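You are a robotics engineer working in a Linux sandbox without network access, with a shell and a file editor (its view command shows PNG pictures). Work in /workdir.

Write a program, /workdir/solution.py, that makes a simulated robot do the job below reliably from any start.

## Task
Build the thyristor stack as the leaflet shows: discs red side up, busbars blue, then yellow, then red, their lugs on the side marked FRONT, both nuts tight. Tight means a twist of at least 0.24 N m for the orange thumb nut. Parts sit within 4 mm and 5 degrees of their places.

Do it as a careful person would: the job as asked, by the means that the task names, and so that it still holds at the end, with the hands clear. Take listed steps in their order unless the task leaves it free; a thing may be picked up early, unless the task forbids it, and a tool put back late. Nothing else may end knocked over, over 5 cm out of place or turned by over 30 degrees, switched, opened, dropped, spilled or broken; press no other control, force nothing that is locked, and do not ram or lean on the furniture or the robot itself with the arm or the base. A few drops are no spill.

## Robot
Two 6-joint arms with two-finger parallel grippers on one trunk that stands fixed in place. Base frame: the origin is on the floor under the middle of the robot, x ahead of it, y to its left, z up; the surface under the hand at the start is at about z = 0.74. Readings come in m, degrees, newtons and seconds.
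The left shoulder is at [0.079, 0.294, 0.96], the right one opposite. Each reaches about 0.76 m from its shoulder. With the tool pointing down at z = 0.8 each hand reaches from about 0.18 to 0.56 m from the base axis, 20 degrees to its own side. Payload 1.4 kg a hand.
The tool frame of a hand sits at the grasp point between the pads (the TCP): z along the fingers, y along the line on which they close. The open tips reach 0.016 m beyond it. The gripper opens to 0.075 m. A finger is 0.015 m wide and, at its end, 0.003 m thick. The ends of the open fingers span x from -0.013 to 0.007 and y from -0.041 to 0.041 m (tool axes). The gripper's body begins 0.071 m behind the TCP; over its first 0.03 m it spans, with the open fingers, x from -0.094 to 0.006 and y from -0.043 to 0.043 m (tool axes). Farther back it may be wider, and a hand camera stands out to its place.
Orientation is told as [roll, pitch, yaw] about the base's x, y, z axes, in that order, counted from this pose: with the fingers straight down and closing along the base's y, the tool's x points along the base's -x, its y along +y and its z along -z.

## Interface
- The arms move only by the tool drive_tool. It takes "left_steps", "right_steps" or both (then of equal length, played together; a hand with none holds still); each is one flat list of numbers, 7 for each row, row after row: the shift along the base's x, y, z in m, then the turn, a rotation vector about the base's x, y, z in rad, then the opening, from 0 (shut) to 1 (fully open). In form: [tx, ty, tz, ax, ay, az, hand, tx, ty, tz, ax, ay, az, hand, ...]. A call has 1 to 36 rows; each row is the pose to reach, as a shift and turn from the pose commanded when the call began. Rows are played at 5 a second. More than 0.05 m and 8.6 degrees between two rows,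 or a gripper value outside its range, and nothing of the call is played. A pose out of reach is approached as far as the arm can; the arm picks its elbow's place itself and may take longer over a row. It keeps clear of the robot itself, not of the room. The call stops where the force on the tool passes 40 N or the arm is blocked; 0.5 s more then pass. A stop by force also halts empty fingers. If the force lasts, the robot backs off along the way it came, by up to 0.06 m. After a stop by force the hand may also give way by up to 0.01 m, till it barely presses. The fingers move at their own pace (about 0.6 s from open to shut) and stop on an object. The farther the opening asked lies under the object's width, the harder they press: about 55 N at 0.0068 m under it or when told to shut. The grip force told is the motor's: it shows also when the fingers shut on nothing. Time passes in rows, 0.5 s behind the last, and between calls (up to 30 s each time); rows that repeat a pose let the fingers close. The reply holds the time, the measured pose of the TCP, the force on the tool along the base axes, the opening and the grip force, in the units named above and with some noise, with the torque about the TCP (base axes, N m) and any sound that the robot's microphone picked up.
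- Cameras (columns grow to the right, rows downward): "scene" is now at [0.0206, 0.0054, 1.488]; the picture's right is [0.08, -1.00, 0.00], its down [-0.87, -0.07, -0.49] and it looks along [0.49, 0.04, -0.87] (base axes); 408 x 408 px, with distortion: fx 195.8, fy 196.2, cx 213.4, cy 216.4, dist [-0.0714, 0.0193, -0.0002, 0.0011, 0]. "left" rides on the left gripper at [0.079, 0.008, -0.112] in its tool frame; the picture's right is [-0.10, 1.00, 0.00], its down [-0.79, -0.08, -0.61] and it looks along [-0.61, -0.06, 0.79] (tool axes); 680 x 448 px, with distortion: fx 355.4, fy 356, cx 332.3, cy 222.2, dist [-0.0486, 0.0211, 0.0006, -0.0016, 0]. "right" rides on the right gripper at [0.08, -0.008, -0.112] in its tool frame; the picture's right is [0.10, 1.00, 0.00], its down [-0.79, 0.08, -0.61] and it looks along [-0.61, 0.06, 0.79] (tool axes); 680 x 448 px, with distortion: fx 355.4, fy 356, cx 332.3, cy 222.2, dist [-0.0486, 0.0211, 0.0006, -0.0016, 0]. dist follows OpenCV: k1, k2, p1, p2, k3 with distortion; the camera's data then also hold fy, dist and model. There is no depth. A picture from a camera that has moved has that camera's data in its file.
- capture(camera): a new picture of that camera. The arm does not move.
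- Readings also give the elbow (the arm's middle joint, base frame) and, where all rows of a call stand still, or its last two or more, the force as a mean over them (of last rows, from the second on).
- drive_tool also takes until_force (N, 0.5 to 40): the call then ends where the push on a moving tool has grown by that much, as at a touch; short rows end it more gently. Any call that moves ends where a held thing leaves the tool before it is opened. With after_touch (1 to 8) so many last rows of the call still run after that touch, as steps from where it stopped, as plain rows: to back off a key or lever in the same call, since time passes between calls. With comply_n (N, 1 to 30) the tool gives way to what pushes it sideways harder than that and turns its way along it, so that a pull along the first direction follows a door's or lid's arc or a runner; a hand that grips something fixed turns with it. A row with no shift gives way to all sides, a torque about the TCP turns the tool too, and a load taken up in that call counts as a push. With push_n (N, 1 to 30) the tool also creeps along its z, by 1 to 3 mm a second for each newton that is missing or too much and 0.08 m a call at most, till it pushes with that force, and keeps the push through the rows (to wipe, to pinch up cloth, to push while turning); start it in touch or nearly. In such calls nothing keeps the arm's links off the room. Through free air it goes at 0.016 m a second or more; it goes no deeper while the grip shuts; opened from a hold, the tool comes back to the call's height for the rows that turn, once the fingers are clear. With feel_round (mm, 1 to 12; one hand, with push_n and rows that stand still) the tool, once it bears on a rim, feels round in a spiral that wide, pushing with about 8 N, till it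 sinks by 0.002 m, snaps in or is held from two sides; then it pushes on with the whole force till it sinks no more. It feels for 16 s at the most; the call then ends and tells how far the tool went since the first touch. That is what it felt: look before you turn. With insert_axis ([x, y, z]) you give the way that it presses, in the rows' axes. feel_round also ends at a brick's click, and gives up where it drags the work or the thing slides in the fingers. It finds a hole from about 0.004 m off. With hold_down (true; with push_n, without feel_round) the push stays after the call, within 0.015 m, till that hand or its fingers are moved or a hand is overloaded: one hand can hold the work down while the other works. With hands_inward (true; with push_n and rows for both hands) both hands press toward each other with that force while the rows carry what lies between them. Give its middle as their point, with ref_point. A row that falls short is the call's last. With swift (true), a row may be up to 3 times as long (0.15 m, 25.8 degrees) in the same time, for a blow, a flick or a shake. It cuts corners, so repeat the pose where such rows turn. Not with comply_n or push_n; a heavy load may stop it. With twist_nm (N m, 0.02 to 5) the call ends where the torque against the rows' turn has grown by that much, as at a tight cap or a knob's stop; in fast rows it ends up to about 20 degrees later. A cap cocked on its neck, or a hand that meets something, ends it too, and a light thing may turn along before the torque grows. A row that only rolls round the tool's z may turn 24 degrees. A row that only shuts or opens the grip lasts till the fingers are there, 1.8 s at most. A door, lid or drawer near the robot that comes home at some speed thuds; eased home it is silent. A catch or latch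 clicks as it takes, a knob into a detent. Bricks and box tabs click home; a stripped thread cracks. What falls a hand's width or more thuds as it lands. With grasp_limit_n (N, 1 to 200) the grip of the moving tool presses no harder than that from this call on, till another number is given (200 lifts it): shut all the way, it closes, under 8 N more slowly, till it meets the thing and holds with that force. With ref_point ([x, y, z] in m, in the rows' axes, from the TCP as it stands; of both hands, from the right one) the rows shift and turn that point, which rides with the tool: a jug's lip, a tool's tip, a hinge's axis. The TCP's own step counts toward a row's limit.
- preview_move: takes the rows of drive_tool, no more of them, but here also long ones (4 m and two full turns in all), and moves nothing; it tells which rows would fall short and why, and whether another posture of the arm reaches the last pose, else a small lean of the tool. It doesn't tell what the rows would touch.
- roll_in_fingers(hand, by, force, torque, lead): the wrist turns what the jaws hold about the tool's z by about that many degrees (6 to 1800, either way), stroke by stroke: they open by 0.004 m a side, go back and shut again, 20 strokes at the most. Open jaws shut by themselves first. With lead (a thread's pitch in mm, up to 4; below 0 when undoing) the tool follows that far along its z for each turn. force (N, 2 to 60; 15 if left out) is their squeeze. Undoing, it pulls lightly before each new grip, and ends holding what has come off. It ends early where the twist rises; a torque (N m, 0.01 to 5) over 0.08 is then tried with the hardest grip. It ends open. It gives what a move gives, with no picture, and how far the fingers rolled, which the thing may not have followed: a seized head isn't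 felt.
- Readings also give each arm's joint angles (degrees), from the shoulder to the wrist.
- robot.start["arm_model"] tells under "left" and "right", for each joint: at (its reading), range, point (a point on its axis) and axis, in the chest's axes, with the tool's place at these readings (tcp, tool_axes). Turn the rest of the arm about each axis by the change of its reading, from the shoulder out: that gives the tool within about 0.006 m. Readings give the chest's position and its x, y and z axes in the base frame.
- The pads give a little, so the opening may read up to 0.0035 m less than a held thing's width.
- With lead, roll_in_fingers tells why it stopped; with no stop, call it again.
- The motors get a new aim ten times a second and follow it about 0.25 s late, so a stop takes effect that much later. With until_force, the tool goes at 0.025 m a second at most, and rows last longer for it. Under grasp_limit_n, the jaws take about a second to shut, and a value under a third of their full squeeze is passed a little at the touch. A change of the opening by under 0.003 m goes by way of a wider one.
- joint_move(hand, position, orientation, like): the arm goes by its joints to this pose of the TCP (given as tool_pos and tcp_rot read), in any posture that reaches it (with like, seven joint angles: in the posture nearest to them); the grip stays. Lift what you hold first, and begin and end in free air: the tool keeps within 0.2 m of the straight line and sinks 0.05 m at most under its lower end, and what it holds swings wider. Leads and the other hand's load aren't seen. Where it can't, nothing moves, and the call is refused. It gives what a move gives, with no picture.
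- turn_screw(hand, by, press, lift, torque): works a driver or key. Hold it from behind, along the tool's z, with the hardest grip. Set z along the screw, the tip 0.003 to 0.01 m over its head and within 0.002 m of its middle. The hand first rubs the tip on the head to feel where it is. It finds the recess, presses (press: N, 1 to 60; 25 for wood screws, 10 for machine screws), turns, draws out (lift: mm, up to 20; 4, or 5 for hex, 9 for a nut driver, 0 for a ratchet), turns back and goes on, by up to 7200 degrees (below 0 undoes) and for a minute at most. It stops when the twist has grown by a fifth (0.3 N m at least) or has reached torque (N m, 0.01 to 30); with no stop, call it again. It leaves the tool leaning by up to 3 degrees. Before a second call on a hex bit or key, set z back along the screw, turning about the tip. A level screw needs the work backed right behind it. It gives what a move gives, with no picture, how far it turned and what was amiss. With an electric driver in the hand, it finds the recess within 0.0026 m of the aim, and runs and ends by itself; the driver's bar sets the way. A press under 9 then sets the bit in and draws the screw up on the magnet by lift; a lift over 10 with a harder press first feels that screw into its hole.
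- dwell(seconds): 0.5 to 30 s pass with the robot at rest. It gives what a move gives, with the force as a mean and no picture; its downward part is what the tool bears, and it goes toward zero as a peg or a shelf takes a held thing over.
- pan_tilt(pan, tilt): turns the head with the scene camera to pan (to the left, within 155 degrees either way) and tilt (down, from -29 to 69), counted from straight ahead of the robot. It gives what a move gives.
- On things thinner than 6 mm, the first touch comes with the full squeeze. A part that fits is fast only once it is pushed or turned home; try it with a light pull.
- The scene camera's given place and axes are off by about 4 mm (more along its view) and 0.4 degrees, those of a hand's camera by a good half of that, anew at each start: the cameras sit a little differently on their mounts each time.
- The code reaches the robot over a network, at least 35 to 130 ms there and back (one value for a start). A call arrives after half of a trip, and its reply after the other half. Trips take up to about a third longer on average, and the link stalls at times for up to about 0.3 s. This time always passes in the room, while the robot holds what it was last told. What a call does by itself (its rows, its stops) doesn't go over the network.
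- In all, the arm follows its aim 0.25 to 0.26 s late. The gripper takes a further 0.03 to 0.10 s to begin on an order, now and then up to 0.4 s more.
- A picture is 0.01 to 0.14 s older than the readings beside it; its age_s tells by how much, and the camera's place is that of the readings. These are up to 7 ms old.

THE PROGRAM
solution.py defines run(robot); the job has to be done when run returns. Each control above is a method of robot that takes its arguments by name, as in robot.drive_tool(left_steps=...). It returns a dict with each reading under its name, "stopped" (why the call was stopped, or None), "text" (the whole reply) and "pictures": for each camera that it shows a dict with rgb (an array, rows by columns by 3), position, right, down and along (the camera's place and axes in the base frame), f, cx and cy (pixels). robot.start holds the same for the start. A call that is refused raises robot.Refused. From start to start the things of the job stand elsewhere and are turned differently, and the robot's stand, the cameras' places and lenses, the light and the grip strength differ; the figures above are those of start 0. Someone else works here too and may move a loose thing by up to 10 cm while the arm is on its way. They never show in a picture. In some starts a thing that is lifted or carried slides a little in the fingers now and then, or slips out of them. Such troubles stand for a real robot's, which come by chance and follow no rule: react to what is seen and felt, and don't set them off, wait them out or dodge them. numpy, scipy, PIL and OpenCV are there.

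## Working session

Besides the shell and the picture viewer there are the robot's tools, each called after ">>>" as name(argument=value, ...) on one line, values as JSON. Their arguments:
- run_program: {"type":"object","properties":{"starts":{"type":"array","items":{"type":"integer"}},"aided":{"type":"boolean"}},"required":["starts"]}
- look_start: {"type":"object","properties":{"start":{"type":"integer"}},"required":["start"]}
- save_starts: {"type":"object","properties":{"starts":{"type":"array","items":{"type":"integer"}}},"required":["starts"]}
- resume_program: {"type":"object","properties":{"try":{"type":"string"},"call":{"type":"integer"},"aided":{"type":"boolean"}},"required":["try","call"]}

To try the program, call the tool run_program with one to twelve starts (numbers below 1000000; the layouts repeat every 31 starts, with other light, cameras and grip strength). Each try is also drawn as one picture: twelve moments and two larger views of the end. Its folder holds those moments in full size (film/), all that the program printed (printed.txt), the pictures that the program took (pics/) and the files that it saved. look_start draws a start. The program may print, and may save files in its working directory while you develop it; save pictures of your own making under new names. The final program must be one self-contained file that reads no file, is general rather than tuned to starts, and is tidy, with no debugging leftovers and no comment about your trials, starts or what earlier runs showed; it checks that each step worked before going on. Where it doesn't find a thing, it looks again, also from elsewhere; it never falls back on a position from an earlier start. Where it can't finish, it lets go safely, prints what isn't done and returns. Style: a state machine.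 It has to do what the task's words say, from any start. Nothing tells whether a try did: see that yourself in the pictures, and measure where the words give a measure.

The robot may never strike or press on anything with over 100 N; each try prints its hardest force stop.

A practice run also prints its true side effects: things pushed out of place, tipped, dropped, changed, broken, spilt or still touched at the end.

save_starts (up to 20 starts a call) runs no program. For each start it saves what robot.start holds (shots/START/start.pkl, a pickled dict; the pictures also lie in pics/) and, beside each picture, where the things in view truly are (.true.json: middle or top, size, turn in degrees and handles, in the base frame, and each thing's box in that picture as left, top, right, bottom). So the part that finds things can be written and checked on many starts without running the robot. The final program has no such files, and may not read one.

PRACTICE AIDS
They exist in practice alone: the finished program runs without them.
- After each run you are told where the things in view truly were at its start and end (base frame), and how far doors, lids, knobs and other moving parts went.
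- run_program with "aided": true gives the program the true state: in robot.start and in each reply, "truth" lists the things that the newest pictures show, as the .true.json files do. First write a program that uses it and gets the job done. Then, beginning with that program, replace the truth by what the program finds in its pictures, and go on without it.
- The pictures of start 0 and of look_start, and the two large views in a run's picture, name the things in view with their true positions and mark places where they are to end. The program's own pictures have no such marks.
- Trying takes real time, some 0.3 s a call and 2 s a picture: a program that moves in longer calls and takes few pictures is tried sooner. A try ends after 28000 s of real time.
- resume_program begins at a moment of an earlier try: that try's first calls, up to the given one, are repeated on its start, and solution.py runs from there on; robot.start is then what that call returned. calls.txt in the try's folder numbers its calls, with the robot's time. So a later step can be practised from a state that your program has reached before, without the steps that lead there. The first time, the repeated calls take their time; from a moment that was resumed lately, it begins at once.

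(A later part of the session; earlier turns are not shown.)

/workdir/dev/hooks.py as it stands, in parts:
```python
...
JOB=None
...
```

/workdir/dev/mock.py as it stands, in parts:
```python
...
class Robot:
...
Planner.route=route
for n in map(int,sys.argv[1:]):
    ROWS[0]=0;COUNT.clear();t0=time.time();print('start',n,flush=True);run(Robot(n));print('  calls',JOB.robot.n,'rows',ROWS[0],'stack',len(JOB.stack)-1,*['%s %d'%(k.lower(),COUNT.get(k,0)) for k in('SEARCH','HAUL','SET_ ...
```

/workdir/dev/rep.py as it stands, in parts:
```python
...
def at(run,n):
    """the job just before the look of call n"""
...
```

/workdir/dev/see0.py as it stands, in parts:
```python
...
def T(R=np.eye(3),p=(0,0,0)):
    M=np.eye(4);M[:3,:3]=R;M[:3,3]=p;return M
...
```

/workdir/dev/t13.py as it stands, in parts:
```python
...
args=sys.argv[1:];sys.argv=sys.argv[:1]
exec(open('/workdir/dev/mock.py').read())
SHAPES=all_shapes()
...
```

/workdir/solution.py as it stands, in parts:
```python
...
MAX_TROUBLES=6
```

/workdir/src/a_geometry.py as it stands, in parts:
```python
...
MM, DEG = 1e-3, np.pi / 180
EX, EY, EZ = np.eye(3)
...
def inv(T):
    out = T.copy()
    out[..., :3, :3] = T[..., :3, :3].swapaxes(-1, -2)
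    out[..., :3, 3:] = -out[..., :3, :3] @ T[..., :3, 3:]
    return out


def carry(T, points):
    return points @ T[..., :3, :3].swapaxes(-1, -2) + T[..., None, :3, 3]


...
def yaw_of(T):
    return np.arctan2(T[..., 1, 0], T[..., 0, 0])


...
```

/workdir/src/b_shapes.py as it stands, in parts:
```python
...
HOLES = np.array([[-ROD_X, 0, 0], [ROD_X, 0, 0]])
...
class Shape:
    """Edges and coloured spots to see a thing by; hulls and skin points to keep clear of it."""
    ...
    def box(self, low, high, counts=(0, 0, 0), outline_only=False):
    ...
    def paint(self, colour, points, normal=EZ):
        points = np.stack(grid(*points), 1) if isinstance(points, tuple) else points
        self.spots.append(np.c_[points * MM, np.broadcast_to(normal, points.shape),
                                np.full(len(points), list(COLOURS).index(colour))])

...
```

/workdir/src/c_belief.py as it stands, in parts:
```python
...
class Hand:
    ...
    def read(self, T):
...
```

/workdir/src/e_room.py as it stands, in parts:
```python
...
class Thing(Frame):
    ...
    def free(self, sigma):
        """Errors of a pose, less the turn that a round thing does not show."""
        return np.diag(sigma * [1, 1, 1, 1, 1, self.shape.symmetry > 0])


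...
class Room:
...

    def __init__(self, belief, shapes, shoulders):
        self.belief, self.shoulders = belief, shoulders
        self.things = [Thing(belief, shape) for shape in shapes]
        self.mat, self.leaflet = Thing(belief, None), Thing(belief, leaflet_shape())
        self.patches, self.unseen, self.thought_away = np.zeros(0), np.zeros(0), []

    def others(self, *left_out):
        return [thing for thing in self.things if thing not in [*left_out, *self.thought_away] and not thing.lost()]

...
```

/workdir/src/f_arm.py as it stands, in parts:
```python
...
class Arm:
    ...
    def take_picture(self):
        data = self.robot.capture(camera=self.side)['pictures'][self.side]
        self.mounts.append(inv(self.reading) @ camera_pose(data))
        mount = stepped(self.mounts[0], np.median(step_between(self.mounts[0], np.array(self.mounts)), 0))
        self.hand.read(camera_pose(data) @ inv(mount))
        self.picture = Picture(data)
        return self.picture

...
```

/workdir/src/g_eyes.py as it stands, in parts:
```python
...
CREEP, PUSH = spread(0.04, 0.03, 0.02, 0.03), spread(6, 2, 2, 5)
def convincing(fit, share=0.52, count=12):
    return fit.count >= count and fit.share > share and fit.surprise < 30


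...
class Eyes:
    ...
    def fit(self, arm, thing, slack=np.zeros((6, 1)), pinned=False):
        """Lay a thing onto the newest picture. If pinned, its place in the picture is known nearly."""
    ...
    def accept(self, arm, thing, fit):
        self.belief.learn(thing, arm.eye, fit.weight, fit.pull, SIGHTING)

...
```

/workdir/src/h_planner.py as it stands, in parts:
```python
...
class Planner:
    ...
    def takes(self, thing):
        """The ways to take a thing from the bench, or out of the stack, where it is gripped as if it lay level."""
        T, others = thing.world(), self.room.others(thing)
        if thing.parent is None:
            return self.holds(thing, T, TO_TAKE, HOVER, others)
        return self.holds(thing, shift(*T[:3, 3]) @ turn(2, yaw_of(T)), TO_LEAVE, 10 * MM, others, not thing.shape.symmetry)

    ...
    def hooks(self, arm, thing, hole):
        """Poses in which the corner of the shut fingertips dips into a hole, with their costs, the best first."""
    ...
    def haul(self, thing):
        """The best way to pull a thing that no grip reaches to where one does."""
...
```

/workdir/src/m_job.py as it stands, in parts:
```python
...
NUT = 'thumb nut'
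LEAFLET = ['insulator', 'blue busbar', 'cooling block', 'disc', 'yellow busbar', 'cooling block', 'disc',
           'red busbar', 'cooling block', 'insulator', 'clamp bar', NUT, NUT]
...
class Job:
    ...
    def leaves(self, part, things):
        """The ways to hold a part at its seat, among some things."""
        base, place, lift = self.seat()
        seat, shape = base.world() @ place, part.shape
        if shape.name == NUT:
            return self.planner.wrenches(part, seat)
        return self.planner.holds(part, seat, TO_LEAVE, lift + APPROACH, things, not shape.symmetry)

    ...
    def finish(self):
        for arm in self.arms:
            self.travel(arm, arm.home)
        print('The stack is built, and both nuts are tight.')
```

View /workdir/m.png

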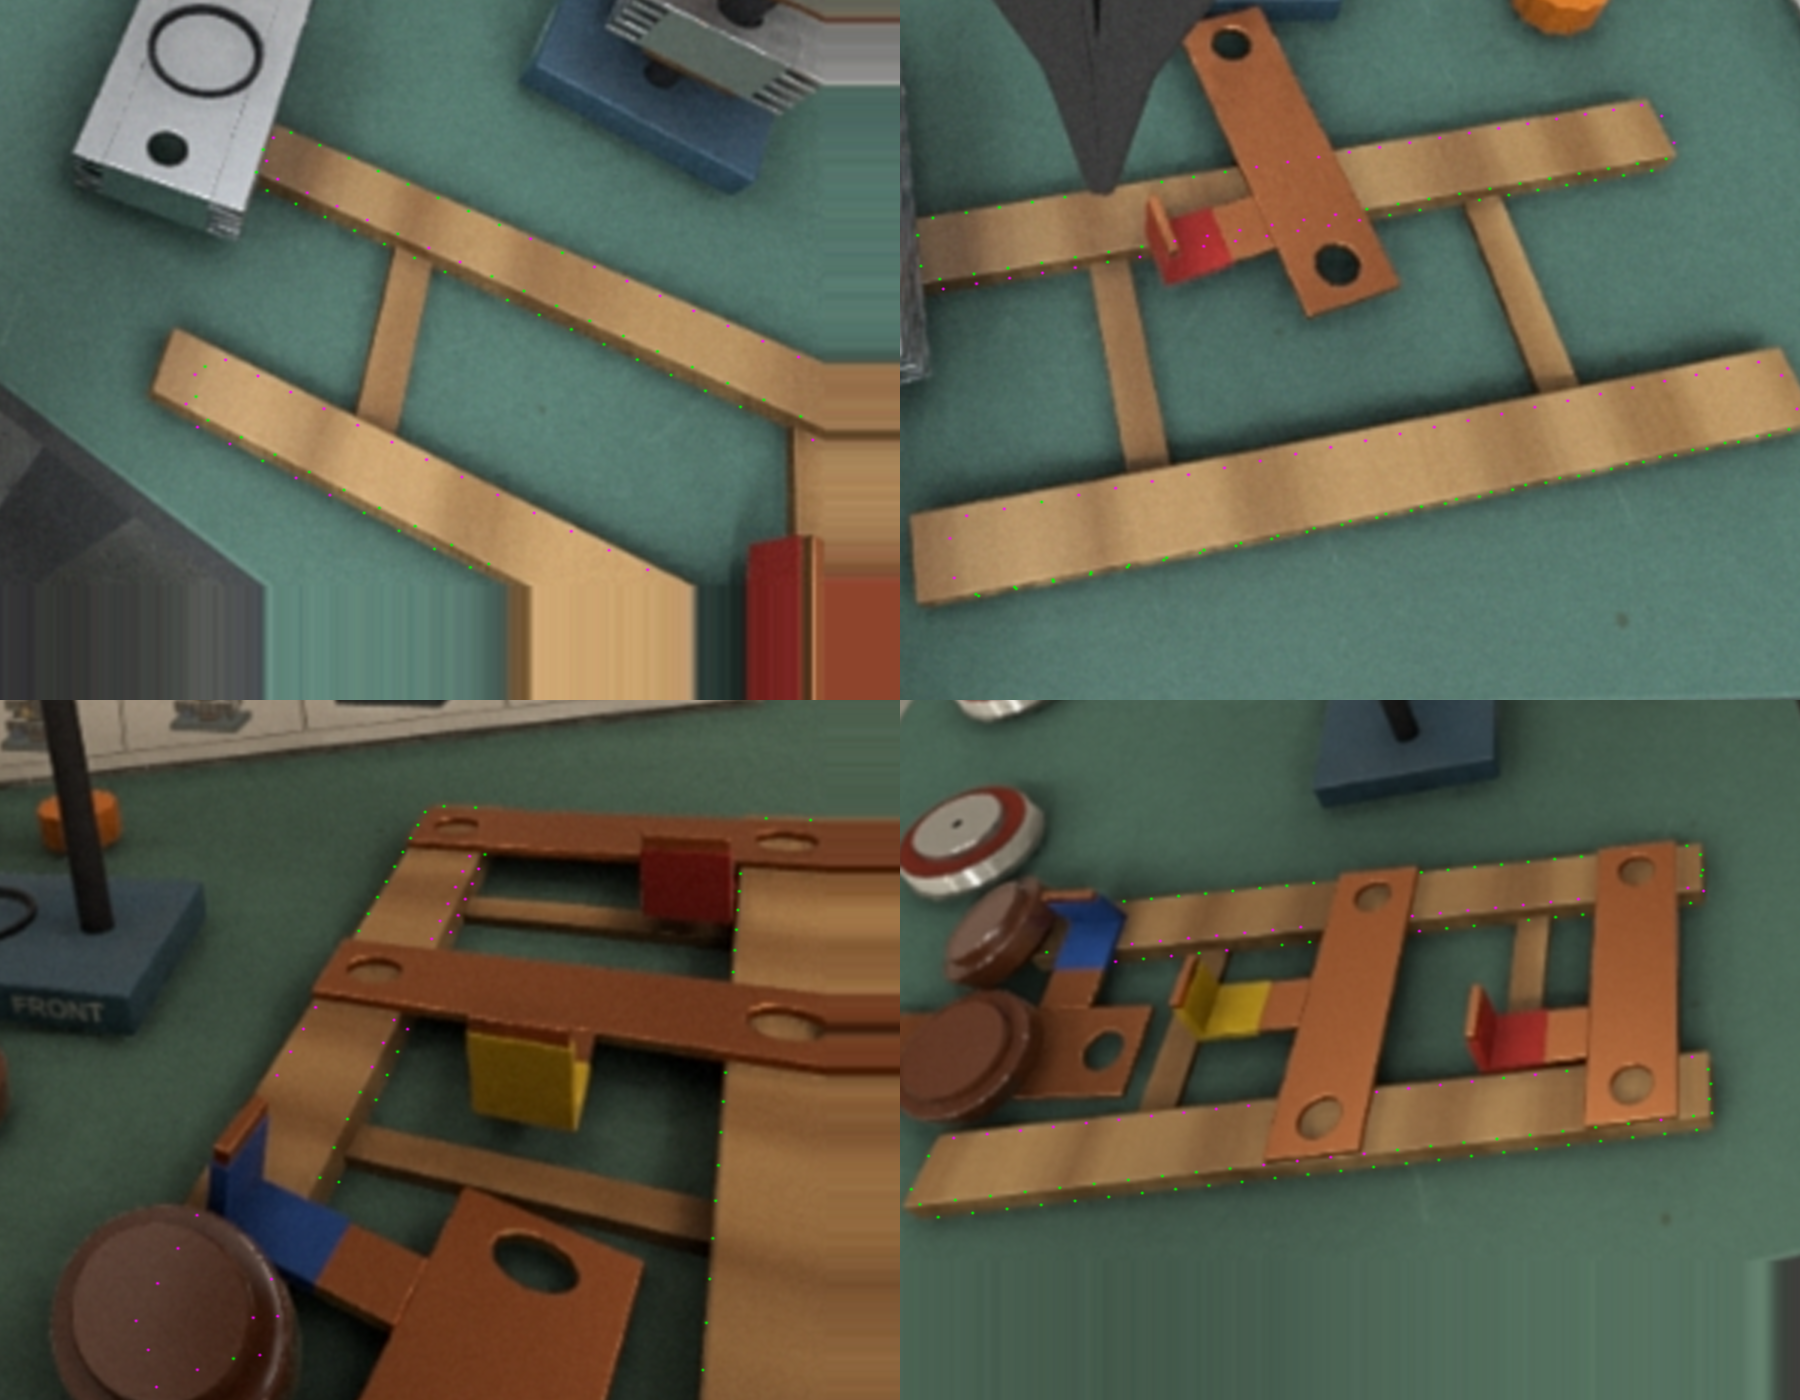

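```bash
cd /workdir; cat > /tmp/t.py <<'E'
exec(open('/workdir/dev/rep.py').read())
J=[]
for run,n in (('018_start0',422),('018_start0',446),('018_start0',455),('018_start0',439),('018_start22',134),('018_start22',72),('018_start0',424)):
    job,arm=at(run,n);arm.take_picture();rest=job.room.things[-1]
    for t in job.room.others():
        f=job.eyes.fit(arm,t)
        if convincing(f) and t is not rest: job.eyes.accept(arm,t,f)
    J.append((job,arm,rest))
def mk(a,b,h,y,w,hh):
    s = Shape('busbar rest', 10, np.pi, 1.0)
    for x in (-1, 1): s.box((min(x*a,x*b), -125, 0), (max(x*a,x*b), 125, h), (3, 24, 0))
    for sy in (-y, y): s.box((-a, sy - w/2, 0), (a, sy + w/2, hh),(8,0,0))
    s.paint('wood',([0],[0],[0]));return s.finish()
def score(p):
    s=mk(*p);o=[]
    for job,arm,rest in J:
        rest.shape=s;f=job.eyes.fit(arm,rest,rest.free(PUSH));o.append(f.share)
    return np.mean(o),o
p=[32,54,10,50,10,4];best=score(p);print(best)
for rnd in range(2):
  for k,steps in ((3,(-5,-3,-1.5,1.5,3,5)),(0,(-1,1,2)),(4,(-2,2)),(5,(-1,1,2)),(1,(-1,1)),(2,(-1,1))):
    for d in steps:
        q=list(p);q[k]+=d/(1+rnd);r=score(q)
        if r[0]>best[0]: best=r;pb=q;print(q,'%.3f'%r[0],np.round(r[1],2).tolist(),flush=True)
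    p=locals().get('pb',p)
E
cd /tmp/mk; timeout 500 python3 /tmp/t.py
```

```text
(np.float64(0.6976394040426823), [np.float64(0.6861313868613139), np.float64(0.7157360406091371), np.float64(0.6973684210526315), np.float64(0.6216216216216216), np.float64(0.76875), np.float64(0.6846846846846847), np.float64(0.7091836734693877)])
[32, 54, 10, 47.0, 10, 4] 0.698 [0.71, 0.73, 0.72, 0.6, 0.77, 0.66, 0.7]
[32, 54, 10, 48.5, 10, 4] 0.711 [0.68, 0.73, 0.69, 0.63, 0.8, 0.72, 0.72]
[32, 54, 10, 55.0, 10, 4] 0.738 [0.77, 0.76, 0.73, 0.67, 0.76, 0.72, 0.76]
[32, 54, 10, 55.0, 8.0, 4] 0.748 [0.77, 0.8, 0.74, 0.73, 0.78, 0.7, 0.72]
[32, 54, 10, 55.0, 12.0, 4] 0.762 [0.8, 0.8, 0.72, 0.77, 0.77, 0.72, 0.76]
[32, 54, 10, 57.5, 12.0, 4] 0.766 [0.76, 0.77, 0.78, 0.81, 0.78, 0.74, 0.72]
[32, 54, 10, 57.5, 12.0, 3.5] 0.790 [0.83, 0.77, 0.75, 0.87, 0.78, 0.79, 0.73]
```

```bash
cd /workdir; python3 - <<'E'
s=open('/tmp/t.py').read();s=s[:s.index('p=[32')]
s+='''
for y in (55,56,57,58,59,60,61):
    print(y,*['w%d h%d %.3f'%(w,h,score([32,54,10,y,w,h])[0]) for w in(10,12) for h in(3,4,6)],flush=True)
'''
open('/tmp/t2.py','w').write(s)
E
cd /tmp/mk; timeout 500 python3 /tmp/t2.py
```

```text
55 w10 h3 0.729 w10 h4 0.738 w10 h6 0.735 w12 h3 0.727 w12 h4 0.762 w12 h6 0.761
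56 w10 h3 0.733 w10 h4 0.744 w10 h6 0.741 w12 h3 0.728 w12 h4 0.764 w12 h6 0.756
57 w10 h3 0.745 w10 h4 0.743 w10 h6 0.724 w12 h3 0.737 w12 h4 0.774 w12 h6 0.771
58 w10 h3 0.751 w10 h4 0.730 w10 h6 0.738 w12 h3 0.768 w12 h4 0.789 w12 h6 0.779
59 w10 h3 0.753 w10 h4 0.764 w10 h6 0.723 w12 h3 0.769 w12 h4 0.787 w12 h6 0.790
60 w10 h3 0.783 w10 h4 0.779 w10 h6 0.732 w12 h3 0.791 w12 h4 0.809 w12 h6 0.768
61 w10 h3 0.768 w10 h4 0.752 w10 h6 0.747 w12 h3 0.813 w12 h4 0.802 w12 h6 0.744
```

```bash
cd /workdir; sed -i 's/for y in (55,56,57,58,59,60,61)/for y in (60,62,63,64,66)/; s/for w in(10,12) for h in(3,4,6)/for w in(12,14) for h in(4,5)/' /tmp/t2.py; cd /tmp/mk; timeout 500 python3 /tmp/t2.py; cat > /tmp/t3.py <<'E'
import sys
sys.argv=['x','29']
src=open('/workdir/dev/mock.py').read()
exec(src[:src.index('for n in map')]);MAX_TROUBLES=0;log=lambda *a:0
run(Robot(29));job=JOB;B=inv(job.foot.T)
part=[t for t in job.room.others(*job.stack) if t.shape.name=='cooling block'][0]
for t in job.room.others(*job.stack): print(t.shape.name,(B@t.T)[:2,3]*1e3,round(yaw_of(B@t.T)/DEG))
print('shoulders',carry(B,job.room.shoulders)*1e3)
print('takes',len(job.planner.takes(part)),'leaves',len(job.leaves(part,job.room.others(part))))
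for tw in part.shape.twins:
    for a in job.arms: print(a.side,[round(c,1) for c,_ in job.planner.hooks(a,part,carry(part.T@tw,HOLES)[1]+part.shape.height*EZ)])
print(job.planner.haul(part))
E
timeout 300 python3 /tmp/t3.py
```

```text
60 w12 h4 0.809 w12 h5 0.797 w14 h4 0.755 w14 h5 0.733
62 w12 h4 0.749 w12 h5 0.751 w14 h4 0.742 w14 h5 0.718
63 w12 h4 0.729 w12 h5 0.755 w14 h4 0.712 w14 h5 0.703
64 w12 h4 0.736 w12 h5 0.753 w14 h4 0.730 w14 h5 0.714
66 w12 h4 0.745 w12 h5 0.746 w14 h4 0.712 w14 h5 0.719
cooling block [-211.42   -4.95] -174
insulator [ -56.57 -111.72] 171
clamp bar [-166.17   84.15] 20
thumb nut [-26.87  76.37] -9
thumb nut [ 38.18 103.24] -27
busbar rest [190.92   9.9 ] -1
shoulders [[  65.05 -569.93  220.  ]
 [ 489.32 -145.66  220.  ]]
takes 0 leaves 60
left [np.float64(1.8), np.float64(2.0), np.float64(2.1)]
right [np.float64(4.5), np.float64(4.7), np.float64(5.1)]
left [np.float64(0.1), np.float64(0.1), np.float64(0.1)]
right [np.float64(1.4), np.float64(1.4), np.float64(1.7)]
None
```

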